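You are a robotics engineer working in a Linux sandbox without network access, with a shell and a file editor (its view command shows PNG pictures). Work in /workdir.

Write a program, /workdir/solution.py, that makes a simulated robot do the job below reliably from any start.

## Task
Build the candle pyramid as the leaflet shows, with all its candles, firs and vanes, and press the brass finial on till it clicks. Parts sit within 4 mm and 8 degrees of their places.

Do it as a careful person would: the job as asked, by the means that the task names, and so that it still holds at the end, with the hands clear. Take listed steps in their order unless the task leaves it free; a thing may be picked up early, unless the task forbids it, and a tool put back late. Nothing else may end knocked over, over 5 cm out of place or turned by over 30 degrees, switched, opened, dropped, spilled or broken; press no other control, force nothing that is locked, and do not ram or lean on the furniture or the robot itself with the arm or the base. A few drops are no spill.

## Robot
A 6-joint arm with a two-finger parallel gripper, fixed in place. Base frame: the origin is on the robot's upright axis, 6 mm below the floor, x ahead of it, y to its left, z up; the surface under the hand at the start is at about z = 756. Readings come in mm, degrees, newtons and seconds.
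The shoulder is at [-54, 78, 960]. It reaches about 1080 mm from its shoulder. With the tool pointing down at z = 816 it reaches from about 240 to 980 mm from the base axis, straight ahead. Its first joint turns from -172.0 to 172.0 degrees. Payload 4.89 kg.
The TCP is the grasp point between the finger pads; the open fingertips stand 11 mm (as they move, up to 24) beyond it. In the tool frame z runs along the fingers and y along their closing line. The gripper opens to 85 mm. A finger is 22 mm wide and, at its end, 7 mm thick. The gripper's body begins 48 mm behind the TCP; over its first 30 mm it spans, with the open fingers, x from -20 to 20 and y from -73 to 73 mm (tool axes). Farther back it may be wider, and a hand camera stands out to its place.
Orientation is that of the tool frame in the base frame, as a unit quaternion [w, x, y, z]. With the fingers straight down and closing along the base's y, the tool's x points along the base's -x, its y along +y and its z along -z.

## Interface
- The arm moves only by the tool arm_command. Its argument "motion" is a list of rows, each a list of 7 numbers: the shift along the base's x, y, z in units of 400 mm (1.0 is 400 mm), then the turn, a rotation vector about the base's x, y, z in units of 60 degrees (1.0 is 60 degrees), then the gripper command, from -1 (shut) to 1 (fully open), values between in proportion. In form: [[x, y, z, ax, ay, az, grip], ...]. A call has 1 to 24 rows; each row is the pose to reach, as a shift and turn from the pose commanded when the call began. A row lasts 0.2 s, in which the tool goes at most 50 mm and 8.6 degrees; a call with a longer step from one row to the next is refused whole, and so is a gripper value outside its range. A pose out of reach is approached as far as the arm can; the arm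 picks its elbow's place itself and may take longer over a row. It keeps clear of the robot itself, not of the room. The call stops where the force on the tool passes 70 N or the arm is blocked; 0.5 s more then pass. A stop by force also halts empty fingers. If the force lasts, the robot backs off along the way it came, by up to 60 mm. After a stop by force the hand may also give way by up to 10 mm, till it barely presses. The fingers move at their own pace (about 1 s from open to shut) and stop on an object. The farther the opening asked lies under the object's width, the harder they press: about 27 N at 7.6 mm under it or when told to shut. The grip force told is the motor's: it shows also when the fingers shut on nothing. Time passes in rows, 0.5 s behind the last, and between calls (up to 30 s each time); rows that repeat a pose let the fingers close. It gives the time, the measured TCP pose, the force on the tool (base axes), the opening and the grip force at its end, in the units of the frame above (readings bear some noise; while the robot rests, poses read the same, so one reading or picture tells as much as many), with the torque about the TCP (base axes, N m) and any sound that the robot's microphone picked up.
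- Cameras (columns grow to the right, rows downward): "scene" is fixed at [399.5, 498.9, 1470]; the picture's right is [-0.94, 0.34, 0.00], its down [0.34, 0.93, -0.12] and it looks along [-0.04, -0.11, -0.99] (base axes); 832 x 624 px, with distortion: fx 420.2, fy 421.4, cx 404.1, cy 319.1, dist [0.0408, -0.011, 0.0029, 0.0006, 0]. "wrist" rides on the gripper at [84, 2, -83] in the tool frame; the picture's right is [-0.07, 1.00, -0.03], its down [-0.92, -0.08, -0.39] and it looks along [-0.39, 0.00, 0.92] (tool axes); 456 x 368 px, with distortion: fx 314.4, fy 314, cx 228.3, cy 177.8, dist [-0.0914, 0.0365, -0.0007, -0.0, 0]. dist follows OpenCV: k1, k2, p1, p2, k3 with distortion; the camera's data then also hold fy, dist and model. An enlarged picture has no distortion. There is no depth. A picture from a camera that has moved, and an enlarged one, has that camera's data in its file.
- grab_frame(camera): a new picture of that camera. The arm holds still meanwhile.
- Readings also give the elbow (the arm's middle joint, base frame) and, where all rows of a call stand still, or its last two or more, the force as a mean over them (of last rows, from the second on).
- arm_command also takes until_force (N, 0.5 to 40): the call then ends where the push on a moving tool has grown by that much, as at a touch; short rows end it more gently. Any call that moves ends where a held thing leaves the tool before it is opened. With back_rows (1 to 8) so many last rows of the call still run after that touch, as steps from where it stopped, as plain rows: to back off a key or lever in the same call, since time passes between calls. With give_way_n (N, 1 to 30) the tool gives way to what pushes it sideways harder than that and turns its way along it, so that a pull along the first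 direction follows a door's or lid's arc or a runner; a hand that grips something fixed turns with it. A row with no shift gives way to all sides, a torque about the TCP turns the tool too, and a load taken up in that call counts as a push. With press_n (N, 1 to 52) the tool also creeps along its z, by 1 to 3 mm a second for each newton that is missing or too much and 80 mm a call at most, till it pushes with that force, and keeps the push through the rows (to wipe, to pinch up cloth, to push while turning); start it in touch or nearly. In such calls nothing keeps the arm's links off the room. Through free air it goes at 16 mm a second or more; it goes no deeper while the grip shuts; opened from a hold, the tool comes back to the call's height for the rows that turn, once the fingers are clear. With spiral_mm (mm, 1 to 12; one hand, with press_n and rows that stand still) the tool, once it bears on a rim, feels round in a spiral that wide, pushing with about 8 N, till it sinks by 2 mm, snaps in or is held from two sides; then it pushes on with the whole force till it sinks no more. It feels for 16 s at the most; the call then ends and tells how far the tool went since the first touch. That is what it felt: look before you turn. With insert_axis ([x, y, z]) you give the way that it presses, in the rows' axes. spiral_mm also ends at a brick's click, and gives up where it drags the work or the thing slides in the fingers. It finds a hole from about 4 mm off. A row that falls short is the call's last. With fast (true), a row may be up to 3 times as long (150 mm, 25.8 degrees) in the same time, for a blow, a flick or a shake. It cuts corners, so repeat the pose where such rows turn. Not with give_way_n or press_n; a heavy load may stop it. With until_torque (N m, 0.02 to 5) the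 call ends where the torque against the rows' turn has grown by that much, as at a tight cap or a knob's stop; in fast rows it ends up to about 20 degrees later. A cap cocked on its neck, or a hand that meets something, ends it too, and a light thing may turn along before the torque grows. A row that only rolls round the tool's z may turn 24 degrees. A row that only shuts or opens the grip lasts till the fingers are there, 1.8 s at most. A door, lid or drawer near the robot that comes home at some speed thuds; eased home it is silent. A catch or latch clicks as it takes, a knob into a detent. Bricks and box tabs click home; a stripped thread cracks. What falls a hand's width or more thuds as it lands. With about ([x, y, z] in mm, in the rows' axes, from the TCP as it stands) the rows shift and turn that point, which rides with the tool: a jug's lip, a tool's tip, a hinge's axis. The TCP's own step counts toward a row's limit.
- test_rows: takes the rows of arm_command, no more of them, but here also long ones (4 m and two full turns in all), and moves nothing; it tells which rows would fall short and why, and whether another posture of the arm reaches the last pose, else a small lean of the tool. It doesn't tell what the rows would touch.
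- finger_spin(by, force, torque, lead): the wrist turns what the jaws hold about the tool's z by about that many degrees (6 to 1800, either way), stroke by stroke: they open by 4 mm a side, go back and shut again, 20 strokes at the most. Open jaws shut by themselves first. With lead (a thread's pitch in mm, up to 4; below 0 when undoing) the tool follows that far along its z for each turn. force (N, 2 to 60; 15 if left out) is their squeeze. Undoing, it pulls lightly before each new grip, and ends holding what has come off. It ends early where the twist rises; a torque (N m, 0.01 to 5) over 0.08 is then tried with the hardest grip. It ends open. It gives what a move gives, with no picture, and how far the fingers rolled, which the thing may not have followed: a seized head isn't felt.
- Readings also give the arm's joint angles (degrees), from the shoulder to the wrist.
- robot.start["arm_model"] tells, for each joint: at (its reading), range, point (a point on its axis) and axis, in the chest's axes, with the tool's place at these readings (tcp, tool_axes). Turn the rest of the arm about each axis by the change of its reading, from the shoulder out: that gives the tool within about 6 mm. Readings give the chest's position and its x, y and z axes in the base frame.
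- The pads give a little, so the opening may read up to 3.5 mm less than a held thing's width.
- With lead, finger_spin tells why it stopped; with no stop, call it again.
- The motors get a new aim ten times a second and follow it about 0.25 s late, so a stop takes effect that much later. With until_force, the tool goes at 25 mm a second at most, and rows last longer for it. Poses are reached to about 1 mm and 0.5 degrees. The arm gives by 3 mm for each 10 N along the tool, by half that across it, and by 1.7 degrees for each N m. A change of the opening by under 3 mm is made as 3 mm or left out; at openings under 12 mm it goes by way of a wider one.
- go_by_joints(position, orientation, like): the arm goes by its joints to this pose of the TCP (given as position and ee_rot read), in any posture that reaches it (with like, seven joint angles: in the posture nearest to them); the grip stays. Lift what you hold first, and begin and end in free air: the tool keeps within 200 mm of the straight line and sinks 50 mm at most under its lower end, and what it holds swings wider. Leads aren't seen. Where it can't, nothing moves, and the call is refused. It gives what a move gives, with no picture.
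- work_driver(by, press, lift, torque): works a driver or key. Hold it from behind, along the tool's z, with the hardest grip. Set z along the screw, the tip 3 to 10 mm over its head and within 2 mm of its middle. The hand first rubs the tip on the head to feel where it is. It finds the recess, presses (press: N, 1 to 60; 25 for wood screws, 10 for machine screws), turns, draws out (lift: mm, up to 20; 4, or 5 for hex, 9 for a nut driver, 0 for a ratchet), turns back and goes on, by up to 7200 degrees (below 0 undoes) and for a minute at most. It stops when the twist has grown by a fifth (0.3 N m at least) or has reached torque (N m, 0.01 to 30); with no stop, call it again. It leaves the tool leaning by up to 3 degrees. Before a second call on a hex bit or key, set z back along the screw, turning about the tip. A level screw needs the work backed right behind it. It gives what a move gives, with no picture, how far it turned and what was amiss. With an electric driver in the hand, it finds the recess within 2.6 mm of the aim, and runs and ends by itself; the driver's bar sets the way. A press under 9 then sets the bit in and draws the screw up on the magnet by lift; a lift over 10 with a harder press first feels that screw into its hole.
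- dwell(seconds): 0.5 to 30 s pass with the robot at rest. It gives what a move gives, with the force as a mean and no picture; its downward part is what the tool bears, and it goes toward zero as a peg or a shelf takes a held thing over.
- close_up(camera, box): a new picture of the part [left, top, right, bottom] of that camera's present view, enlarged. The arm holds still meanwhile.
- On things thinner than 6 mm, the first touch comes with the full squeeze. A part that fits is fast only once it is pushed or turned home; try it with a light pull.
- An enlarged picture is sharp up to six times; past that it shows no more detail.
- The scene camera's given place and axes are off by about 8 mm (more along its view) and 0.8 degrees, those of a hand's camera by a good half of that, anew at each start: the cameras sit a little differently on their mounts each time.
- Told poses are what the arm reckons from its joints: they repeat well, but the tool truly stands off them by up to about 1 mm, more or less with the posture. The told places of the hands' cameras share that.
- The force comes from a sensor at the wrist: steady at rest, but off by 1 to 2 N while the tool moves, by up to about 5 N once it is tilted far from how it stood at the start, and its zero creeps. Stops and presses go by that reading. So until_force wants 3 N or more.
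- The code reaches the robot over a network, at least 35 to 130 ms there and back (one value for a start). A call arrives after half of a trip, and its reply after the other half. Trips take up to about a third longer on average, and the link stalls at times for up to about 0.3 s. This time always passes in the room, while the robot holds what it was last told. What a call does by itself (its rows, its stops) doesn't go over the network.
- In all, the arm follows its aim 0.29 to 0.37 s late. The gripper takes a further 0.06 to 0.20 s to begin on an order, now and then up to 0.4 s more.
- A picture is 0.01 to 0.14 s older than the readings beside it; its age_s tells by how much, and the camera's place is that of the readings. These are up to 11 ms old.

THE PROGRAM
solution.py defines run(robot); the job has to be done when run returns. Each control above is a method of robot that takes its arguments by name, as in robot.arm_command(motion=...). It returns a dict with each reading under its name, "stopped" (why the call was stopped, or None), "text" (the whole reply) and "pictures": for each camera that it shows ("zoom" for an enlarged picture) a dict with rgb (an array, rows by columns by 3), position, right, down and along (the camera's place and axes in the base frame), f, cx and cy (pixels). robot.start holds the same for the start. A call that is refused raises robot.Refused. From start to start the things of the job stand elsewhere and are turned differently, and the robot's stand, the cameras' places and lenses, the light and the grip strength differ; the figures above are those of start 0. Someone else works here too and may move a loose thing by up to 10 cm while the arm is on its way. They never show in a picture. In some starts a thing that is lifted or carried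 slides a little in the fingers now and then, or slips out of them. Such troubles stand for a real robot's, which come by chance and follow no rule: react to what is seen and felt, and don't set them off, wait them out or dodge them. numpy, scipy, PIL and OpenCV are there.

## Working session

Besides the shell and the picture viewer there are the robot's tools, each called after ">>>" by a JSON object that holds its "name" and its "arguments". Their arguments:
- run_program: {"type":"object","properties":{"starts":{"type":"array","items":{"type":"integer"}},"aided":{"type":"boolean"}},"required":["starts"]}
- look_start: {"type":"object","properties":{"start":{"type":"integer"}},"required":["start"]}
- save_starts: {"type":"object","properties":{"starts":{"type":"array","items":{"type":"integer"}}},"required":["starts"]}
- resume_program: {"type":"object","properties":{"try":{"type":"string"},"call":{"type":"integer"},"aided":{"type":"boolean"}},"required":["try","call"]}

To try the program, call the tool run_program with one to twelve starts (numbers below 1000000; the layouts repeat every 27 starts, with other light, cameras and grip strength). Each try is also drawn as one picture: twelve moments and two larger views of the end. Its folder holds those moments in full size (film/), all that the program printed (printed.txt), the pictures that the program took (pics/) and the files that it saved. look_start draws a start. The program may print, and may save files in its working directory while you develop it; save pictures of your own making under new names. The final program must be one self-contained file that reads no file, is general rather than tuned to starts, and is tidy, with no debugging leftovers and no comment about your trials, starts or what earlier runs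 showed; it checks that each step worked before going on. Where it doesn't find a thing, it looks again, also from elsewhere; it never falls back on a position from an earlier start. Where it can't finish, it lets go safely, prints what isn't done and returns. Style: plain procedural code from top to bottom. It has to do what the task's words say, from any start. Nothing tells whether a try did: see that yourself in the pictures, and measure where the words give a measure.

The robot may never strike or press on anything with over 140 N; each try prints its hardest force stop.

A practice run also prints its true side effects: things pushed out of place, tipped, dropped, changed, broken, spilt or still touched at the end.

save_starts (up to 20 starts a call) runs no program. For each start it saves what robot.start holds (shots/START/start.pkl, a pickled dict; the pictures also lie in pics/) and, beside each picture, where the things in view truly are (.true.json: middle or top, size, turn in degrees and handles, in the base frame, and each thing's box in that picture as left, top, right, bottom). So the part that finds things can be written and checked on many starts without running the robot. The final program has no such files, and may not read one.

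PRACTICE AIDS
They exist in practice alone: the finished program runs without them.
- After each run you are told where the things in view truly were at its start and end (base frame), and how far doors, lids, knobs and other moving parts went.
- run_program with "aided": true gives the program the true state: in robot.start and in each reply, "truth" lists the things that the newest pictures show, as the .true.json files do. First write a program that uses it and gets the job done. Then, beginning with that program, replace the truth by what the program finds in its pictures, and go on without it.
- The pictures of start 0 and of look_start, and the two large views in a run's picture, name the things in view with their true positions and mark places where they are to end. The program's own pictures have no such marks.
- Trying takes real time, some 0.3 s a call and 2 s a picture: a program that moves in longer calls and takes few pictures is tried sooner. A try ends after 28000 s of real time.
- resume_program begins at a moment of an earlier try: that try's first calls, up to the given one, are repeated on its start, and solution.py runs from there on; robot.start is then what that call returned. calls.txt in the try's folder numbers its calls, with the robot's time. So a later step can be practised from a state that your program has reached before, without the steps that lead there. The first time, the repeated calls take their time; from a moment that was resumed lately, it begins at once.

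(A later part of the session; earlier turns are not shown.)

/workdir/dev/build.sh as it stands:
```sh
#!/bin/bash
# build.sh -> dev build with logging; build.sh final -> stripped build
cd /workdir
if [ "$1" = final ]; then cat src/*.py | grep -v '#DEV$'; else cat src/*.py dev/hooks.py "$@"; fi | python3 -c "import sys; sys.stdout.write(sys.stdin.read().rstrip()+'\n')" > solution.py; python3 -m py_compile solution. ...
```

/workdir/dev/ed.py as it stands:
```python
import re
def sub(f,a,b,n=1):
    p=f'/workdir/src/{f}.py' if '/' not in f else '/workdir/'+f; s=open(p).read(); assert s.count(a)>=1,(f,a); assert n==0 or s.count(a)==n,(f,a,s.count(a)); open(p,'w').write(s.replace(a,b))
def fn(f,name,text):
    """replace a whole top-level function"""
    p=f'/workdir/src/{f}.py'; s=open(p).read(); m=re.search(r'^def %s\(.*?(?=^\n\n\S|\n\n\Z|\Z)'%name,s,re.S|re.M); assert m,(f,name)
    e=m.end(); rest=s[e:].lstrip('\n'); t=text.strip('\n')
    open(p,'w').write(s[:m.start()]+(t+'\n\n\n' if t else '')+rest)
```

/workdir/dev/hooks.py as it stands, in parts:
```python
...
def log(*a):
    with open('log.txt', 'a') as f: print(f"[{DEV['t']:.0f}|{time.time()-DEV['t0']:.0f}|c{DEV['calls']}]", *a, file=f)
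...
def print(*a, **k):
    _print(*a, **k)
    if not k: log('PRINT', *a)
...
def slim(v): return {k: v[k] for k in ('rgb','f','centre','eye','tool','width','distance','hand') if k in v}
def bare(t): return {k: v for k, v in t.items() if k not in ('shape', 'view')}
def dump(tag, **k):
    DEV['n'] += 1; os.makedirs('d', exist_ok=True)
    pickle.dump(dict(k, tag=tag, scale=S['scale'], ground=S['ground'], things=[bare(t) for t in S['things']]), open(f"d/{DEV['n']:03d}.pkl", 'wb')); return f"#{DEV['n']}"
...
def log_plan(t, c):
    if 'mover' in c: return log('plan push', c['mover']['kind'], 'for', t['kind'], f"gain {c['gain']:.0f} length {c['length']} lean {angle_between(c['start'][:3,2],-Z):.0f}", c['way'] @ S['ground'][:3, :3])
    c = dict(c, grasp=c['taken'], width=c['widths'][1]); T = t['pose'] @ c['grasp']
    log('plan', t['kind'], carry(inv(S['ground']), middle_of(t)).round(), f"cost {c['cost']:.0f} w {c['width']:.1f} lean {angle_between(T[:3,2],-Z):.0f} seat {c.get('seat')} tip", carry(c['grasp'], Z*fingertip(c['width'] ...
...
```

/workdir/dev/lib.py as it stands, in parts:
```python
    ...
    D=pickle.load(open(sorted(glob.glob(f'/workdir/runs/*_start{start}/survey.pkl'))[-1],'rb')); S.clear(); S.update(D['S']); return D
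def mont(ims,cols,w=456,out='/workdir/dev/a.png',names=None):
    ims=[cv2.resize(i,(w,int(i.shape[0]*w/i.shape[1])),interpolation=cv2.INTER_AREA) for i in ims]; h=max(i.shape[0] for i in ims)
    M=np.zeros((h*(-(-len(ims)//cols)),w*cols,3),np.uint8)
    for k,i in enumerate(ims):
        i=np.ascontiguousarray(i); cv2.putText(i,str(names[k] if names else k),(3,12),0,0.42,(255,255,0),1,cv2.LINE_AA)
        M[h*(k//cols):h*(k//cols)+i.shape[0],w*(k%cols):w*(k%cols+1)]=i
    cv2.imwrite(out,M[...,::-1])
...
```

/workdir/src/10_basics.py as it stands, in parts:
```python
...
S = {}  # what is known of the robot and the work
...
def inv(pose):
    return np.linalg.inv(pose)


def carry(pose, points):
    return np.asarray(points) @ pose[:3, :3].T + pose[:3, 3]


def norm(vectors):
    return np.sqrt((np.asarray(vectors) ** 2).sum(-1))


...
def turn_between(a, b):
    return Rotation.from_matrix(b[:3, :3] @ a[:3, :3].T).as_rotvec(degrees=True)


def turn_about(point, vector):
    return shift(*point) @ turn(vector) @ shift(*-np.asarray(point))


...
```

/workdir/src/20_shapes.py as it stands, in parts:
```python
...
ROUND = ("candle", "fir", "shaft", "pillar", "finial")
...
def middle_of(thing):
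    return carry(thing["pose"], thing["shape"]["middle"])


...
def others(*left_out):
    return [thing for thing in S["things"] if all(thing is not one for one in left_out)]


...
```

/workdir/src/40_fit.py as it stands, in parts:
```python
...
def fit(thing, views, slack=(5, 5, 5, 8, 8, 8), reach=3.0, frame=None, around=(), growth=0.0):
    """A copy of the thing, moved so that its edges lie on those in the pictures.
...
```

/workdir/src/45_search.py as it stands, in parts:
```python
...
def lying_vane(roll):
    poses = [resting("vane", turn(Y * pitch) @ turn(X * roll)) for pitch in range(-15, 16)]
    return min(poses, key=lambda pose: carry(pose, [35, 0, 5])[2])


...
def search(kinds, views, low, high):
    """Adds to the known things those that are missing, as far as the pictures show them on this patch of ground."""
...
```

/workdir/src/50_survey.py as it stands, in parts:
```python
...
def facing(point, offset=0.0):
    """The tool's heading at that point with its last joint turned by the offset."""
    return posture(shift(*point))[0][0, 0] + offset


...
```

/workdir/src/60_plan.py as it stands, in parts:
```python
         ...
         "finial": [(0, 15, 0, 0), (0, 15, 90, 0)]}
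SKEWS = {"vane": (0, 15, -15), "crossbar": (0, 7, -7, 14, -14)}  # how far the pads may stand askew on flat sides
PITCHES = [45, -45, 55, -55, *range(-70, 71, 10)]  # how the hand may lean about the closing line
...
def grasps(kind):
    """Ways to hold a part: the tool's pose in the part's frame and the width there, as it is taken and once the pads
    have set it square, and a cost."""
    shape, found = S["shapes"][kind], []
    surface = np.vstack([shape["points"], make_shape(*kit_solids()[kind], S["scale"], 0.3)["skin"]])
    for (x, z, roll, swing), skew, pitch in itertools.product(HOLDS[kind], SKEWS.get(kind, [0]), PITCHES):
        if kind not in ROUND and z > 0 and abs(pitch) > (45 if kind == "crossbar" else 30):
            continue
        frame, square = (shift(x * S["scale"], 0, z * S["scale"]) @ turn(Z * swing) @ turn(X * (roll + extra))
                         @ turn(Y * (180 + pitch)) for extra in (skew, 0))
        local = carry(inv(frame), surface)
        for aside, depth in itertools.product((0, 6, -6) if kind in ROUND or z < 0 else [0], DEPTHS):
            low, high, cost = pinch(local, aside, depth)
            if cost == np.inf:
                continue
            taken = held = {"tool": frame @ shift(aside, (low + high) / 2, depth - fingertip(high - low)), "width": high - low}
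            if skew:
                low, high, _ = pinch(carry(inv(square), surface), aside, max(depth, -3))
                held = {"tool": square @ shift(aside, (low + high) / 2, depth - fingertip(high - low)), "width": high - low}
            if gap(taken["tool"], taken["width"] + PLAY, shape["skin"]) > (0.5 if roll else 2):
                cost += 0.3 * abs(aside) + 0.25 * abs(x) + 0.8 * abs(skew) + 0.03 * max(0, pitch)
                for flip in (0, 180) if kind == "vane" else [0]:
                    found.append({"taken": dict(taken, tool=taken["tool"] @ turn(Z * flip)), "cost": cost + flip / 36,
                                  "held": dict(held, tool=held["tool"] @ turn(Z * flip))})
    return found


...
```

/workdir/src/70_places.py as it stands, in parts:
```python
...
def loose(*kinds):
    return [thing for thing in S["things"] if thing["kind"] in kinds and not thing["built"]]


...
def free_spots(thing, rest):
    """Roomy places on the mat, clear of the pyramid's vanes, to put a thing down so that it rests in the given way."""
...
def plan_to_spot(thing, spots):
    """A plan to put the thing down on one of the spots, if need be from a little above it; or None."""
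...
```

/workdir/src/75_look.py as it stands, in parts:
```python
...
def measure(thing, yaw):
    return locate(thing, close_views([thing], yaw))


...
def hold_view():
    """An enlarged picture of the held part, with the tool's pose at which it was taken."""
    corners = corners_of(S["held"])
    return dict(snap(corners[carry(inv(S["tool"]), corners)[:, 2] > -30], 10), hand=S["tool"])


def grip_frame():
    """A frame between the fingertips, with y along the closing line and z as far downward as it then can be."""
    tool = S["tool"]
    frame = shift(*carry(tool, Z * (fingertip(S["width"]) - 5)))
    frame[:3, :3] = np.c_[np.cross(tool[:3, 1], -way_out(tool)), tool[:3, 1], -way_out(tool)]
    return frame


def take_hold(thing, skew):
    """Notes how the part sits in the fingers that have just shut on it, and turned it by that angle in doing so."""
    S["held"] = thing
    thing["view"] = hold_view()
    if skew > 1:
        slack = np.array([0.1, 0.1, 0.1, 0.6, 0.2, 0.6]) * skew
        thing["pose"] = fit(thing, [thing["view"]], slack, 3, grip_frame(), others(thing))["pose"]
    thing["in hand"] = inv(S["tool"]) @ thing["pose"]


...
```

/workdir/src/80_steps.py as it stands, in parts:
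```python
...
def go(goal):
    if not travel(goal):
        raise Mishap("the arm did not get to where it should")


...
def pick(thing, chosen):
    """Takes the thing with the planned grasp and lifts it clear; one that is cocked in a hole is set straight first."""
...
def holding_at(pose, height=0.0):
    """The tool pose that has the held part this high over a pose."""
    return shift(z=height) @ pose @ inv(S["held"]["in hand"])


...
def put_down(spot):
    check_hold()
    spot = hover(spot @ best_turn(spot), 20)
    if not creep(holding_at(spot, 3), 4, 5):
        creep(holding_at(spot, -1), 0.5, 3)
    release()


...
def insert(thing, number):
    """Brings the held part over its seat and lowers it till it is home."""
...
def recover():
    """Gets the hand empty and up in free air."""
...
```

```bash
cd /workdir; python3 - <<'E'
import sys; sys.path.insert(0,'/workdir/dev')
from ed import *
sub('60_plan','"vane": (0, 15, -15)','"vane": (0, 15, -15, 30, -30)')
E
cat > dev/x_skew.py <<'E'

def rolls(tag):
    t=S['held']; v=hold_view(); F=grip_frame(); R=[]
    for r in range(-45,46,9):
        p=t['pose']@turn_about([0,0,5*S['scale']],X*r)
        f=fit(dict(t,pose=p),[v],(1.5,1.5,1.5,6,3,6),3,F,others(t)); R.append(f)
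    f=max(R,key=lambda f:f['support']); d=inv(t['pose'])@f['pose']
    log(dump('hold', views=[slim(v)], before=bare(t), found=bare(f)),'ROLL',tag,'w',S['width'],'rot',turn_between(np.eye(4),d).round(1),'d',(carry(d,[6,0,5])-[6,0,5]).round(1),'s%.2f'%f['support'],'yaxis',(inv(f['pose'])@S['tool'])[:3,1].round(2))
    t.update({'pose':f['pose'],'in hand':inv(S['tool'])@f['pose'],'view':v})
def build():
    global grasps
    allg=grasps; t=min(loose('vane'),key=lambda t:t['pose'][2,2]+(carry(inv(S['ground']),middle_of(t))[1]<0))
    for skew,side in ((30,0),(15,0),(15,1),(30,1)):
      try:
        log('=====',skew,side)
        G=[g for g in allg('vane') if abs(norm(turn_between(g['taken']['tool'],g['held']['tool']))-skew)<1 and (abs(g['held']['tool'][2,1])>.9)==side and abs(g['held']['tool'][0,1])<.1]
        grasps=lambda k:G
        measure(t,facing(middle_of(t)))
        c=plan_to_spot(t,free_spots(t,lying_vane(-50 if side else -30)))
        if not c: log('none'); continue
        log_plan(t,c); pick(t,c); rolls('lifted')
        go(holding_at(c['spot'],40)); S['robot'].dwell(seconds=10); rolls('later')
        put_down(c['spot'])
      except Mishap as e: print(e); recover()
    measure(t,facing(middle_of(t)))
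E
dev/build.sh dev/x_skew.py
```

```text
1965 solution.py
```

>>> {"name": "run_program", "arguments": {"starts": [119,122,127,134], "aided": true}}

```text
start 119: the program ran to its end; ended at 213 s after 113 calls; force stops 0; side effects: none; picture: runs/016_start119/film.png
truly, at the start (base frame, mm): red pyramid candle middle [683.0, 362.0, 784.0], turned -106.0 degrees; red pyramid candle middle [659.0, 420.0, 784.0], turned 90.0 degrees; red pyramid candle middle [684.0, 453.0, 784.0], turned 46.0 degrees; red pyramid candle middle [685.0, 499.0, 784.0], turned 75.0 degrees; white turntable middle [360.0, 331.0, 765.0], turned 172.0 degrees; green peg fir middle [592.0, 325.0, 775.0], turned 60.0 degrees; green peg fir middle [574.0, 367.0, 775.0], turned 112.0 degrees; green peg fir middle [798.0, 342.0, 775.0], turned -46.0 degrees; pyramid shaft middle [780.0, 459.0, 818.0], turned 44.0 degrees; turned pillar middle [756.0, 361.0, 811.0], turned 111.0 degrees; turned pillar middle [734.0, 420.0, 811.0], turned -71.0 degrees; pyramid crossbar middle [722.0, 574.0, 754.0], turned -40.0 degrees; vane hub middle [496.0, 327.0, 756.0], turned -41.0 degrees; pyramid vane middle [211.0, 365.0, 762.0], turned 179.0 degrees; pyramid vane middle [212.0, 413.0, 762.0], turned 179.0 degrees; pyramid vane middle [212.0, 462.0, 762.0], turned 179.0 degrees
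truly, at the end (base frame, mm): red pyramid candle middle [683.0, 362.0, 784.0], turned -106.0 degrees; red pyramid candle middle [659.0, 420.0, 784.0], turned 90.0 degrees; red pyramid candle middle [684.0, 453.0, 784.0], turned 46.0 degrees; red pyramid candle middle [685.0, 499.0, 784.0], turned 75.0 degrees; white turntable middle [360.0, 331.0, 765.0], turned 172.0 degrees; green peg fir middle [592.0, 325.0, 775.0], turned 60.0 degrees; green peg fir middle [574.0, 367.0, 775.0], turned 112.0 degrees; green peg fir middle [798.0, 342.0, 775.0], turned -46.0 degrees; pyramid shaft middle [780.0, 459.0, 818.0], turned 44.0 degrees; turned pillar middle [756.0, 361.0, 811.0], turned 111.0 degrees; turned pillar middle [734.0, 420.0, 811.0], turned -71.0 degrees; pyramid crossbar middle [722.0, 574.0, 754.0], turned -40.0 degrees; vane hub middle [496.0, 327.0, 756.0], turned -41.0 degrees; pyramid vane middle [211.0, 365.0, 762.0], turned 179.0 degrees; pyramid vane middle [212.0, 413.0, 762.0], turned 179.0 degrees; pyramid vane middle [212.0, 462.0, 762.0], turned 179.0 degrees
the fingers did not close on the vane as they should
Not done: candle, turntable, fir, shaft, pillar, crossbar, hub, vane, finial.

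start 122: the program ran to its end; ended at 212 s after 104 calls; force stops 0; side effects: none; picture: runs/016_start122/film.png
truly, at the start (base frame, mm): red pyramid candle middle [692.0, 271.0, 792.0], turned 12.0 degrees; red pyramid candle middle [703.0, 314.0, 792.0], turned -56.0 degrees; red pyramid candle middle [686.0, 359.0, 792.0], turned 47.0 degrees; red pyramid candle middle [725.0, 398.0, 792.0], turned -68.0 degrees; white turntable middle [374.0, 383.0, 774.0], turned -120.0 degrees; green peg fir middle [588.0, 268.0, 784.0], turned 13.0 degrees; green peg fir middle [430.0, 262.0, 776.0], turned -83.0 degrees; green peg fir middle [858.0, 345.0, 776.0], turned -17.0 degrees; pyramid shaft middle [767.0, 371.0, 824.0], turned 86.0 degrees; turned pillar middle [773.0, 308.0, 818.0], turned -14.0 degrees; turned pillar middle [760.0, 254.0, 818.0], turned 151.0 degrees; pyramid crossbar middle [730.0, 484.0, 764.0], turned -45.0 degrees; vane hub middle [495.0, 351.0, 766.0], turned 171.0 degrees; pyramid vane middle [256.0, 378.0, 771.0], turned 166.0 degrees; pyramid vane middle [267.0, 423.0, 771.0], turned 166.0 degrees; pyramid vane middle [279.0, 468.0, 771.0], turned 166.0 degrees
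truly, at the end (base frame, mm): red pyramid candle middle [692.0, 271.0, 792.0], turned 12.0 degrees; red pyramid candle middle [703.0, 314.0, 792.0], turned -56.0 degrees; red pyramid candle middle [686.0, 359.0, 792.0], turned 47.0 degrees; red pyramid candle middle [725.0, 398.0, 792.0], turned -68.0 degrees; white turntable middle [374.0, 383.0, 774.0], turned -120.0 degrees; green peg fir middle [588.0, 268.0, 784.0], turned 13.0 degrees; green peg fir middle [430.0, 262.0, 776.0], turned -83.0 degrees; green peg fir middle [858.0, 345.0, 776.0], turned -17.0 degrees; pyramid shaft middle [767.0, 371.0, 824.0], turned 86.0 degrees; turned pillar middle [773.0, 308.0, 818.0], turned -14.0 degrees; turned pillar middle [760.0, 254.0, 818.0], turned 151.0 degrees; pyramid crossbar middle [730.0, 484.0, 764.0], turned -45.0 degrees; vane hub middle [495.0, 351.0, 766.0], turned 171.0 degrees; pyramid vane middle [256.0, 378.0, 771.0], turned 166.0 degrees; pyramid vane middle [267.0, 423.0, 771.0], turned 166.0 degrees; pyramid vane middle [279.0, 468.0, 771.0], turned 166.0 degrees
Not done: candle, turntable, fir, shaft, pillar, crossbar, hub, vane, finial.

start 127: the program ran to its end; ended at 232 s after 122 calls; force stops 0; side effects: none; picture: runs/016_start127/film.png
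truly, at the start (base frame, mm): red pyramid candle middle [480.0, 607.0, 801.0], turned 162.0 degrees; red pyramid candle middle [446.0, 641.0, 801.0], turned -32.0 degrees; red pyramid candle middle [462.0, 693.0, 801.0], turned -70.0 degrees; red pyramid candle middle [453.0, 736.0, 801.0], turned 25.0 degrees; white turntable middle [169.0, 538.0, 782.0], turned -142.0 degrees; green peg fir middle [560.0, 550.0, 784.0], turned 35.0 degrees; green peg fir middle [224.0, 481.0, 784.0], turned -70.0 degrees; green peg fir middle [408.0, 534.0, 784.0], turned 109.0 degrees; pyramid shaft middle [546.0, 601.0, 833.0], turned 133.0 degrees; turned pillar middle [517.0, 664.0, 827.0], turned 176.0 degrees; turned pillar middle [525.0, 732.0, 827.0], turned 12.0 degrees; pyramid crossbar middle [568.0, 824.0, 771.0], turned 154.0 degrees; vane hub middle [310.0, 539.0, 774.0], turned 35.0 degrees; pyramid vane middle [37.0, 508.0, 779.0], turned -168.0 degrees; pyramid vane middle [27.0, 554.0, 780.0], turned -168.0 degrees; pyramid vane middle [17.0, 600.0, 780.0], turned -168.0 degrees
truly, at the end (base frame, mm): red pyramid candle middle [480.0, 607.0, 801.0], turned 162.0 degrees; red pyramid candle middle [446.0, 641.0, 801.0], turned -32.0 degrees; red pyramid candle middle [462.0, 693.0, 801.0], turned -70.0 degrees; red pyramid candle middle [453.0, 736.0, 801.0], turned 25.0 degrees; white turntable middle [169.0, 538.0, 782.0], turned -142.0 degrees; green peg fir middle [560.0, 550.0, 784.0], turned 35.0 degrees; green peg fir middle [224.0, 481.0, 784.0], turned -70.0 degrees; green peg fir middle [408.0, 534.0, 784.0], turned 109.0 degrees; pyramid shaft middle [546.0, 601.0, 833.0], turned 133.0 degrees; turned pillar middle [517.0, 664.0, 827.0],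 turned 176.0 degrees; turned pillar middle [525.0, 732.0, 827.0], turned 12.0 degrees; pyramid crossbar middle [568.0, 824.0, 771.0], turned 154.0 degrees; vane hub middle [310.0, 539.0, 774.0], turned 35.0 degrees; pyramid vane middle [37.0, 508.0, 779.0], turned -168.0 degrees; pyramid vane middle [27.0, 554.0, 779.0], turned -168.0 degrees; pyramid vane middle [17.0, 600.0, 779.0], turned -168.0 degrees
Not done: candle, turntable, fir, shaft, pillar, crossbar, hub, vane, finial.

start 134: the program ran to its end; ended at 200 s after 104 calls; force stops 0; side effects: none; picture: runs/016_start134/film.png
truly, at the start (base frame, mm): red pyramid candle middle [675.0, 336.0, 795.0], turned 12.0 degrees; red pyramid candle middle [687.0, 403.0, 795.0], turned -103.0 degrees; red pyramid candle middle [675.0, 458.0, 795.0], turned 24.0 degrees; red pyramid candle middle [705.0, 489.0, 795.0], turned 19.0 degrees; white turntable middle [358.0, 419.0, 776.0], turned -155.0 degrees; green peg fir middle [462.0, 436.0, 786.0], turned -157.0 degrees; green peg fir middle [721.0, 285.0, 778.0], turned 15.0 degrees; green peg fir middle [450.0, 376.0, 786.0], turned 175.0 degrees; pyramid shaft middle [766.0, 334.0, 827.0], turned 41.0 degrees; turned pillar middle [758.0, 400.0, 821.0], turned 92.0 degrees; turned pillar middle [770.0, 455.0, 821.0], turned -156.0 degrees; pyramid crossbar middle [858.0, 505.0, 758.0], turned 80.0 degrees; vane hub middle [514.0, 335.0, 765.0], turned 164.0 degrees; pyramid vane middle [232.0, 450.0, 773.0], turned 168.0 degrees; pyramid vane middle [242.0, 495.0, 773.0], turned 168.0 degrees; pyramid vane middle [252.0, 541.0, 773.0], turned 168.0 degrees
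truly, at the end (base frame, mm): red pyramid candle middle [675.0, 336.0, 795.0], turned 12.0 degrees; red pyramid candle middle [687.0, 403.0, 795.0], turned -103.0 degrees; red pyramid candle middle [675.0, 458.0, 795.0], turned 24.0 degrees; red pyramid candle middle [705.0, 489.0, 795.0], turned 19.0 degrees; white turntable middle [358.0, 419.0, 776.0], turned -155.0 degrees; green peg fir middle [462.0, 436.0, 786.0], turned -157.0 degrees; green peg fir middle [721.0, 285.0, 778.0], turned 15.0 degrees; green peg fir middle [450.0, 376.0, 786.0], turned 175.0 degrees; pyramid shaft middle [766.0, 334.0, 827.0], turned 41.0 degrees; turned pillar middle [758.0, 400.0, 821.0], turned 92.0 degrees; turned pillar middle [770.0, 455.0, 821.0], turned -156.0 degrees; pyramid crossbar middle [858.0, 505.0, 758.0], turned 80.0 degrees; vane hub middle [514.0, 335.0, 765.0], turned 164.0 degrees; pyramid vane middle [232.0, 450.0, 773.0], turned 168.0 degrees; pyramid vane middle [242.0, 495.0, 773.0], turned 168.0 degrees; pyramid vane middle [252.0, 541.0, 773.0], turned 168.0 degrees
Not done: candle, turntable, fir, shaft, pillar, crossbar, hub, vane, finial.
```

```bash
cd /workdir; for r in runs/016_*; do echo $r; grep -v "  mv " $r/log.txt | cut -c1-200; done; grep -A12 "plan vane" runs/016_start119/log.txt | grep " mv " | cut -c1-200 | head
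```

```text
runs/016_start119
[55|105|c43] ===== 30 0
[93|128|c47] #1 fit vane 2 d[-0.05 -0.06  0.08] r[1.  3.4 0.6] s0.70 m0.70 n101 tilt33.5 z4.4
[93|128|c47] plan vane [-291.  230.   -0.] cost 43 w 14.8 lean 3 seat None tip [7.  2.  1.5]
[102|135|c51] #2 fit vane 1 d[-0.17 -0.58 -0.02] r[ 0.2 -0.  -0.1] s0.60 m0.60 n49 tilt33.5 z4.6
[110|142|c57] #3 ROLL lifted w 11.9 rot [0.8 0.1 0.1] d [-0.4 -0.2  0.2] s0.60 yaxis [-0.01  1.    0.07]
[117|160|c61] #4 ROLL later w 11.9 rot [1.2 0.6 0.2] d [-1.7  0.   1.9] s0.71 yaxis [-0.01  1.    0.05]
[117|161|c62] #5 hold d[ 0.03 -0.02 -0.01] r[-0.1 -0.   0. ] s0.72 g0.01 | slid d[ 0.39 -0.05 -0.38] r[-0.1  0.2  0. ] s0.75 g0.03 
[130|163|c64] #6 hold d[0.14 0.17 0.2 ] r[-0.3  0.1 -0.1] s0.70 g0.00 | slid d[0.26 0.18 0.15] r[-0.3  0.  -0.1] s0.73 g0.06 
[137|171|c68] ===== 15 0
[143|177|c72] #7 fit vane 2 d[-0.07  0.38 -1.14] r[-1.5  0.5 -0. ] s0.70 m0.70 n102 tilt32.3 z12.5
[143|177|c72] plan vane [ 15. -90.   7.] cost 35 w 13.6 lean 16 seat None tip [7.  1.  1.1]
[148|180|c75] #8 fit vane 1 d[-0.22 -0.06 -0.01] r[-0.1  0.1  0.1] s0.69 m0.69 n51 tilt32.3 z12.5
[156|191|c81] #9 ROLL lifted w 11.9 rot [ 0.7  0.5 -0.1] d [-0.3  0.   0.9] s0.68 yaxis [-0.01  1.    0.03]
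[158|203|c84] #10 ROLL later w 11.9 rot [-0.2  0.2 -0.2] d [-0.5  0.1  0.1] s0.73 yaxis [-0.01  1.    0.03]
[158|204|c85] #11 hold d[ 0.02 -0.02  0.02] r[ 0.  0. -0.] s0.72 g-0.01 | slid d[-0.22 -0.03  0.26] r[-0.  -0.1  0. ] s0.73 g-0.01 
[170|206|c87] #12 hold d[0.08 0.2  0.09] r[-0.2 -0.  -0.1] s0.71 g0.01 | slid d[-0.13  0.21  0.34] r[-0.3 -0.2 -0.1] s0.73 g0.03 
[177|213|c91] ===== 15 1
[183|219|c95] #13 fit vane 2 d[ 0.92  0.54 -2.56] r[-1.7 -0.   0.2] s0.69 m0.69 n102 tilt32.5 z11.9
[183|220|c95] none
[183|220|c95] ===== 30 1
[190|225|c99] #14 fit vane 2 d[-0.16 -0.13  0.86] r[ 0.2  0.4 -0.1] s0.68 m0.68 n102 tilt32.2 z12.9
[190|226|c99] plan vane [ 16. -89.   8.] cost 79 w 11.8 lean 29 seat None tip [15.1 -3.2  5.3]
[195|229|c102] #15 fit vane 1 d[ 0.24 -0.27 -0.01] r[-0.   0.1 -0. ] s0.68 m0.68 n49 tilt32.2 z13.0
[201|237|c105] PRINT the fingers did not close on the vane as they should
[210|248|c111] #16 fit vane 2 d[ 0.63 -1.9  -0.59] r[-0.2 -0.3  1.8] s0.70 m0.70 n102 tilt32.5 z12.2
[213|250|c113] PRINT Not done: candle, turntable, fir, shaft, pillar, crossbar, hub, vane, finial.
runs/016_start122
[59|103|c43] ===== 30 0
[96|125|c47] #1 fit vane 2 d[0.45 0.55 0.23] r[-0.9 -0.2  0.2] s0.64 m0.64 n102 tilt32.7 z4.6
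[96|126|c47] plan vane [-273.  282.   -1.] cost 42 w 14.1 lean 2 seat None tip [6.7 2.  1.2]
[102|130|c50] #2 fit vane 1 d[-0.11 -0.21 -0.  ] r[ 0.  -0.   0.2] s0.67 m0.67 n49 tilt32.7 z4.6
[110|139|c56] #3 ROLL lifted w 11.1 rot [-1.1 -1.2 -1.7] d [-0.  -0.  -0.2] s0.64 yaxis [ 0.    1.   -0.02]
[119|158|c60] #4 ROLL later w 11.1 rot [ 0.4  0.1 -0.1] d [-0.1 -0.3  0.3] s0.63 yaxis [ 0.    1.   -0.02]
[119|158|c61] #5 hold d[ 0.01 -0.12  0.03] r[-0.1  0.   0.1] s0.60 g0.00 | slid d[ 0.    0.19 -0.13] r[ 0.6 -0.2 -0.2] s0.60 g0.00 
[132|161|c63] #6 hold d[0.07 0.51 0.11] r[ 0.3  0.  -0.1] s0.68 g0.14 | slid d[-0.01  0.52  0.25] r[ 0.3 -0.1 -0.1] s0.66 g0.13 
[139|170|c67] ===== 15 0
[148|176|c71] #7 fit vane 2 d[ 0.84  1.67 -1.94] r[ 0.2 -1.6  0.1] s0.75 m0.75 n100 tilt32.6 z12.5
[148|177|c71] plan vane [ 76. -73.   7.] cost 38 w 13.0 lean 16 seat None tip [6.7 1.  0.8]
[155|182|c74] #8 fit vane 1 d[-0.52 -0.48 -0.  ] r[-0.  -0.   0.3] s0.69 m0.69 n51 tilt32.6 z12.5
[163|194|c80] #9 ROLL lifted w 11.1 rot [-0.3  0.   0.2] d [-0.5 -0.1  0.6] s0.69 yaxis [0.   1.   0.01]
[165|206|c83] #10 ROLL later w 11.1 rot [-0.  -0.  -0.1] d [-0.6 -0.1 -0.1] s0.57 yaxis [-0.    1.    0.01]
[165|207|c84] #11 hold d[-0.01 -0.06  0.  ] r[-0.4  0.   0.1] s0.59 g0.00 | slid d[ 0.04 -0.04 -0.1 ] r[-0.3  0.1  0.1] s0.58 g0.01 
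[178|209|c86] #12 hold d[-0.16  0.34 -0.27] r[-0.4 -0.1 -0.2] s0.62 g0.06 | slid d[ 0.07  0.4  -0.68] r[-0.1  0.1 -0.3] s0.66 g0.13 
[186|219|c90] ===== 15 1
[195|226|c94] #13 fit vane 2 d[0.9  0.19 0.35] r[-0.4 -0.9 -1.3] s0.70 m0.70 n100 tilt32.4 z12.8
[195|226|c94] none
[195|226|c94] ===== 30 1
[202|233|c98] #14 fit vane 2 d[-0.08 -0.14 -0.11] r[ 0.2 -0.4  0.2] s0.75 m0.75 n100 tilt32.8 z12.6
[202|233|c98] none
[209|239|c102] #15 fit vane 2 d[ 0.29  0.05 -0.4 ] r[ 0.3 -0.2  0.2] s0.76 m0.76 n100 tilt33.0 z12.0
[212|241|c104] PRINT Not done: candle, turntable, fir, shaft, pillar, crossbar, hub, vane, finial.
runs/016_start127
[53|103|c43] ===== 30 0
[90|126|c47] #1 fit vane 2 d[-0.29  0.55 -0.14] r[ 0.5 -1.4  0.3] s0.68 m0.68 n99 tilt32.6 z4.5
[90|127|c47] plan vane [-275.  247.   -1.] cost 42 w 14.3 lean 1 seat None tip [6.8 2.  1.3]
[96|131|c50] #2 fit vane 1 d[ 0.04 -0.27 -0.01] r[-0.  -0.   0.1] s0.64 m0.64 n49 tilt32.6 z4.5
[105|139|c56] #3 ROLL lifted w 11.2 rot [-4.4 -2.1 -1.4] d [-0.6  0.9  0.4] s0.56 yaxis [-0.    1.    0.05]
[110|155|c59] #4 ROLL later w 11.2 rot [ 1.6 -0.2  0.3] d [-0.1 -0.8  0.3] s0.66 yaxis [0.01 1.   0.02]
[110|155|c60] #5 hold d[ 0.   -0.02  0.01] r[-0.1  0.   0. ] s0.68 g0.01 | slid d[ 0.08 -0.3   0.03] r[-0.6  0.3  0.3] s0.68 g0.04 
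[122|157|c62] #6 hold d[0.02 0.21 0.1 ] r[-0.4  0.2  0.2] s0.64 g-0.02 | slid d[0.03 0.11 0.15] r[-0.5  0.2  0.3] s0.67 g0.01 
[130|165|c66] ===== 15 0
[136|171|c70] #7 fit vane 2 d[ 1.2   0.   -1.15] r[-0.9 -0.8 -0.2] s0.70 m0.70 n101 tilt32.4 z12.5
[136|171|c70] plan vane [  1. -75.   7.] cost 35 w 13.1 lean 16 seat None tip [6.8 1.  0.9]
[142|175|c73] #8 fit vane 1 d[-0.23 -0.04 -0.01] r[-0.1  0.   0.1] s0.68 m0.68 n50 tilt32.5 z12.6
[150|185|c79] #9 ROLL lifted w 12.0 rot [ 0.3  0.2 -0.2] d [-0.   0.   0.6] s0.60 yaxis [-0.01  0.99  0.1 ]
[152|197|c82] #10 ROLL later w 12.0 rot [ 1.6 -0.2  0.4] d [-0.6 -0.2 -0.4] s0.60 yaxis [-0.    1.    0.08]
[152|198|c83] #11 hold d[0.01 0.06 0.  ] r[-0.7 -0.  -0.1] s0.54 g-0.03 | slid d[ 0.01 -0.    0.05] r[-0.8 -0.  -0.1] s0.57 g0.03 
[164|200|c85] #12 hold d[-0.01  0.2   0.1 ] r[-0.5  0.3  0.3] s0.59 g0.03 | slid d[ 0.22  0.12 -0.27] r[0.  0.7 0.4] s0.63 g0.07 
[172|209|c89] ===== 15 1
[178|215|c93] #13 fit vane 2 d[ 0.4  -0.03 -0.42] r[-1.2 -0.9 -0.2] s0.67 m0.67 n101 tilt32.4 z12.5
[178|215|c93] none
[178|215|c93] ===== 30 1
[185|221|c97] #14 fit vane 2 d[-0.09  0.09  0.  ] r[-0.   0.2 -0. ] s0.72 m0.72 n101 tilt32.4 z12.7
[185|222|c97] plan vane [  0. -74.   7.] cost 93 w 13.3 lean 30 seat None tip [15.  -0.6  3.6]
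[190|225|c100] #15 fit vane 1 d[ 0.05 -0.17 -0.01] r[-0.   0.1 -0. ] s0.71 m0.71 n50 tilt32.4 z12.7
[198|236|c106] #16 ROLL lifted w 12.0 rot [18.4 -0.5  8.8] d [ 0.1 -2.2  1.7] s0.66 yaxis [0.03 0.41 0.91]
[202|251|c109] #17 ROLL later w 12.0 rot [ 0.1 -0.4  0.3] d [-0.5 -0.3  0.3] s0.65 yaxis [0.03 0.41 0.91]
[202|252|c110] #18 hold d[0.04 0.03 0.04] r[-0.1  0.   0. ] s0.65 g0.01 | slid d[-0.15  0.02  0.27] r[-0.  -0.2  0. ] s0.65 g0.02 
[214|254|c112] #19 hold d[-0.09 -0.03 -0.11] r[ 0.4 -0.   0. ] s0.61 g-0.01 | slid d[-0.57 -0.    0.31] r[ 0.2 -0.2  0.1] s0.62 g0.04 
[229|271|c120] #20 fit vane 2 d[ 1.05 -4.32  0.66] r[-6.4 -4.6 -0.7] s0.73 m0.73 n100 tilt57.3 z8.1
[232|273|c122] PRINT Not done: candle, turntable, fir, shaft, pillar, crossbar, hub, vane, finial.
runs/016_start134
[56|107|c43] ===== 30 0
[92|128|c47] #1 fit vane 2 d[ 0.38  0.08 -0.02] r[ 0.3  0.3 -0.2] s0.68 m0.68 n101 tilt31.5 z4.0
[92|129|c47] plan vane [-324.  220.   -1.] cost 44 w 14.3 lean 1 seat None tip [6.8 2.  1.3]
[100|134|c50] #2 fit vane 1 d[ 0.55 -0.28 -0.01] r[-0.   0.1  0.3] s0.65 m0.65 n49 tilt31.6 z4.1
[107|141|c56] #3 ROLL lifted w 11.1 rot [-3.2 -2.4 -1.5] d [-0.2  0.6  0.8] s0.60 yaxis [ 0.    1.   -0.01]
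[116|160|c60] #4 ROLL later w 11.1 rot [ 1.5  0.6 -0.2] d [-1.3 -0.1  1.4] s0.72 yaxis [ 0.    1.   -0.04]
[116|161|c61] #5 hold d[-0.02  0.16 -0.12] r[ 0.6 -0.1 -0.2] s0.72 g-0.01 | slid d[ 0.75  0.01 -0.82] r[ 0.3  0.3 -0. ] s0.73 g0.03 
[128|163|c63] #6 hold d[-0.02  0.04 -0.06] r[ 0.6 -0.  -0.1] s0.75 g0.02 | slid d[ 0.02  0.09 -0.13] r[ 0.7 -0.  -0.2] s0.75 g0.02 
[135|172|c67] ===== 15 0
[142|177|c71] #7 fit vane 2 d[-0.03 -0.79 -0.85] r[-1.1  1.1 -1. ] s0.75 m0.75 n102 tilt32.0 z13.0
[142|178|c71] plan vane [195.  89.   7.] cost 37 w 13.1 lean 16 seat None tip [6.8 1.  0.9]
[148|182|c74] #8 fit vane 1 d[-0.11  0.31 -0.01] r[-0.1  0.   0.1] s0.69 m0.69 n50 tilt32.1 z13.0
[156|192|c80] #9 ROLL lifted w 11.1 rot [ 1.6  0.4 -0.1] d [-0.7 -0.4  0.4] s0.73 yaxis [ 0.    1.   -0.02]
[158|205|c83] #10 ROLL later w 11.1 rot [ 0.1  0.1 -0.2] d [-0.4  0.1  0.2] s0.71 yaxis [ 0.    1.   -0.03]
[158|205|c84] #11 hold d[-0.03 -0.04 -0.04] r[ 0.5  0.  -0. ] s0.71 g0.02 | slid d[-0.48  0.    0.38] r[ 0.5 -0.2 -0.1] s0.71 g0.01 
[170|208|c86] #12 hold d[ 0.01  0.02 -0.06] r[ 0.5 -0.2 -0.3] s0.73 g0.03 | slid d[-0.07 -0.01  0.05] r[ 0.3 -0.2 -0.3] s0.74 g0.03 
[177|216|c90] ===== 15 1
[184|222|c94] #13 fit vane 2 d[ 0.92 -0.13 -1.93] r[-0.6  1.1 -0.6] s0.74 m0.74 n102 tilt31.9 z12.6
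[184|222|c94] none
[184|222|c94] ===== 30 1
[191|228|c98] #14 fit vane 2 d[0.19 0.03 0.24] r[ 0.2  0.1 -0. ] s0.75 m0.75 n102 tilt31.7 z12.9
[191|229|c98] none
[197|234|c102] #15 fit vane 2 d[-0.36 -0.12  0.25] r[-0.3  0.1  0.1] s0.72 m0.72 n102 tilt32.0 z13.3
[200|236|c104] PRINT Not done: candle, turntable, fir, shaft, pillar, crossbar, hub, vane, finial.
[104|136|c52]   mv {'until_force': 6} [184.2 753.6 791.8] e [-0.2 -0.   0.4] F [ 0.5  0.1 -0.2] T [-0.01, 0.09, 0.01] w 21.5  
[106|137|c53]   mv {'until_force': 5} [184.2 753.6 775.3] e [ 0.5 -0.1 -0.1] F [0.2 0.  0.1] T [-0.01, 0.03, 0.0] w 21.5  
[132|165|c65]   mv {'until_force': 5} [441.1 385.1 782.4] e [-0.  -0.  -0.7] F [-0.4  0.4  1.1] T [0.02, -0.01, 0.0] w 11.9  
[133|168|c66]   mv {'until_force': 3} [441.1 385.2 781.9] e [-0.   0.1  2.8] F [0.  0.7 1.7] T [0.01, 0.05, -0.03] w 11.9 stopped in row 6: the force on the tool changed by as much a 
[150|181|c76]   mv {'until_force': 6} [440.8 385.6 798.1] e [ 0.4 -0.   0.2] F [0.2 0.  0.8] T [0.03, 0.06, -0.02] w 18.3  
[152|183|c77]   mv {'until_force': 5} [442.7 382.  782.6] e [0.  0.1 0.1] F [0.5 0.1 0.6] T [0.01, 0.1, -0.03] w 18.3  
[172|208|c88]   mv {'until_force': 5} [441.8 384.5 781. ] e [-0.   0.1  0. ] F [-0.4  0.4  1. ] T [0.02, 0.01, -0.02] w 11.9  
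[173|210|c89]   mv {'until_force': 3} [441.8 384.6 780.9] e [-0.   0.2  3.9] F [-0.2  0.4  1.3] T [0.03, 0.0, -0.03] w 11.9 stopped in row 3: the force on the tool changed by as much a 
[197|230|c103]   mv {'until_force': 6} [464.  362.1 799.2] e [ 0.1  0.1 -0.2] F [-0.1  0.  -1.4] T [0.04, 0.05, 0.05] w 18.3  
[199|232|c104]   mv {'until_force': 5} [460.6 368.3 785.9] e [-0.2 -0.7  0.6] F [-0.5 -0.1 -1.9] T [0.09, 0.01, 0.01] w 18.3  
```

```bash
cd /workdir; python3 - <<'E'
import sys; sys.path.insert(0,'/workdir/dev')
from ed import *
sub('60_plan','''        if kind not in ROUND and z > 0 and abs(pitch) > (45 if kind == "crossbar" else 30):
''','''        if kind not in ROUND and z > 0 and abs(pitch) > (45 if kind == "crossbar" else 30) or roll % 180 and abs(skew) > 15:
''')
sub('60_plan','0.8 * abs(skew)','(0.3 if kind == "vane" and not roll else 0.8) * abs(skew)')
sub('75_look','''        slack = np.array([0.1, 0.1, 0.1, 0.6, 0.2, 0.6]) * skew
''','''        slack = np.array([0.015, 0.05, 0.08, 0.3, 0.2, 0.3]) * skew
''')
E
export OMP_NUM_THREADS=1; timeout 570 python3 dev/t_plan.py 116 117 119 128 131 134 110 124 125 130 113 > dev/plan.out 2>&1; sed 's/can:[^ ]* //; s/tur:[^ ]* //; s/hub:[^ ]* //' dev/plan.out
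```

```text
117(9) fir:10,10,10, sha:3, pil:5,5, F:r34/7,r42/35, cro:17/20, van:r41/23,19/32,11,25/14,26,27,r35/42,34/31, fin:9, t43
119(11) fir:10,17/10,10, sha:2, pil:5,5, F:r46/50, cro:8, van:30,11,25,25,25,27/13, fin:8, t12
116(8) fir:17,11,11, sha:3, pil:5,5, F:r12,r42/35, cro:11/10, van:r72/32,18/31,11,26,27,30/23,r77/42,42/37, fin:9, t56
128(20) fir:11,13,11, sha:3, pil:5,5, F:r71/48,r40/50, cro:8, van:32/20,45/17,27,27,30/24,31/24, fin:9, t23
131(23) fir:21/11,11,11, sha:2, pil:5,5, F:r13,r42/50, cro:16/20, van:35,11,26,27,30/23,30/23, fin:9, t26
134(26) fir:11,11,11, sha:2, pil:5,5, F:r50/58, cro:r36/10,6, van:30,15,26,27,30/23,30/23, fin:10, t13
124(16) fir:11,17,14, sha:2, pil:5,9/10, F:r38/48, cro:22/30, van:20/31,21/31,23,24,25/14,23, fin:8, t11
125(17) fir:10,12,10, sha:2, pil:5,5, F:r40/49, cro:9, van:30,15,25,26,26,26, fin:9, t10
130(22) fir:14,12,10, sha:2, pil:5,5, F:r38/49, cro:17/21, van:17/31,20/28,24,25,27/14,25, fin:8, t10
113(5) fir:11,10,11, sha:2, pil:5,5, F:r13/15,r39/50, cro:7, van:21/30,11,23,23,27/14,23, fin:8, t21
110(2) fir:11,11,NONE,! sha:9/10, pil:5,6, F:r46/45, cro:r31/30,6, van:11,11,26,26,30/23,30/23, fin:9, t233
```

```bash
cd /workdir; dev/build.sh; cat > dev/sum.sh <<'E'
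#!/bin/bash
# sum.sh RUN -> one line per event worth noting
for r in /workdir/runs/$1*; do echo "== ${r##*/}"; python3 - "$r/log.txt" <<'P'
import sys,re
out=[]
for l in open(sys.argv[1]):
    m=re.match(r'\[(\d+)\|(\d+)\|c(\d+)\] (.*)',l.rstrip())
    if not m: continue
    t,rt,c,x=m.groups()
    if x.startswith('PRINT'): out.append(f"\n  c{c} {x[6:]}")
    elif x.startswith('plan push'): out.append(f"c{c}:PUSH({x[10:18]})")
    elif x.startswith('plan'):
        k=x.split()[1]; co=re.search(r'cost (\d+).*lean (\d+) seat (\w+)',x); out.append(k[:3]+('R' if co[3]=='None' else '')+(f"[{co[1]}/{co[2]}]" if int(co[1])>33 else ''))
    elif 'SLID' in x: out.append(x.split()[0]+'SLID')
    elif x.endswith('stuck'): out.append('x')
    elif ' search ' in x: out.append('search')
    elif x.startswith('seated'):
        v=[float(a) for a in re.search(r'\[(.*?)\]',x)[1].split()]; ti=float(re.search(r'tilt ([\d.]+)',x)[1])
        if sum(a*a for a in v)>1.5**2 or ti>3.5: out.append(f"c{c}off{v}t{ti}")
    elif 'stopped' in x and 'until_force' not in x: out.append(f"c{c}STOP")
print(' '.join(out),f"t{t}/{rt}")
P
done
E
chmod +x dev/sum.sh
```

```text
1940 solution.py
```

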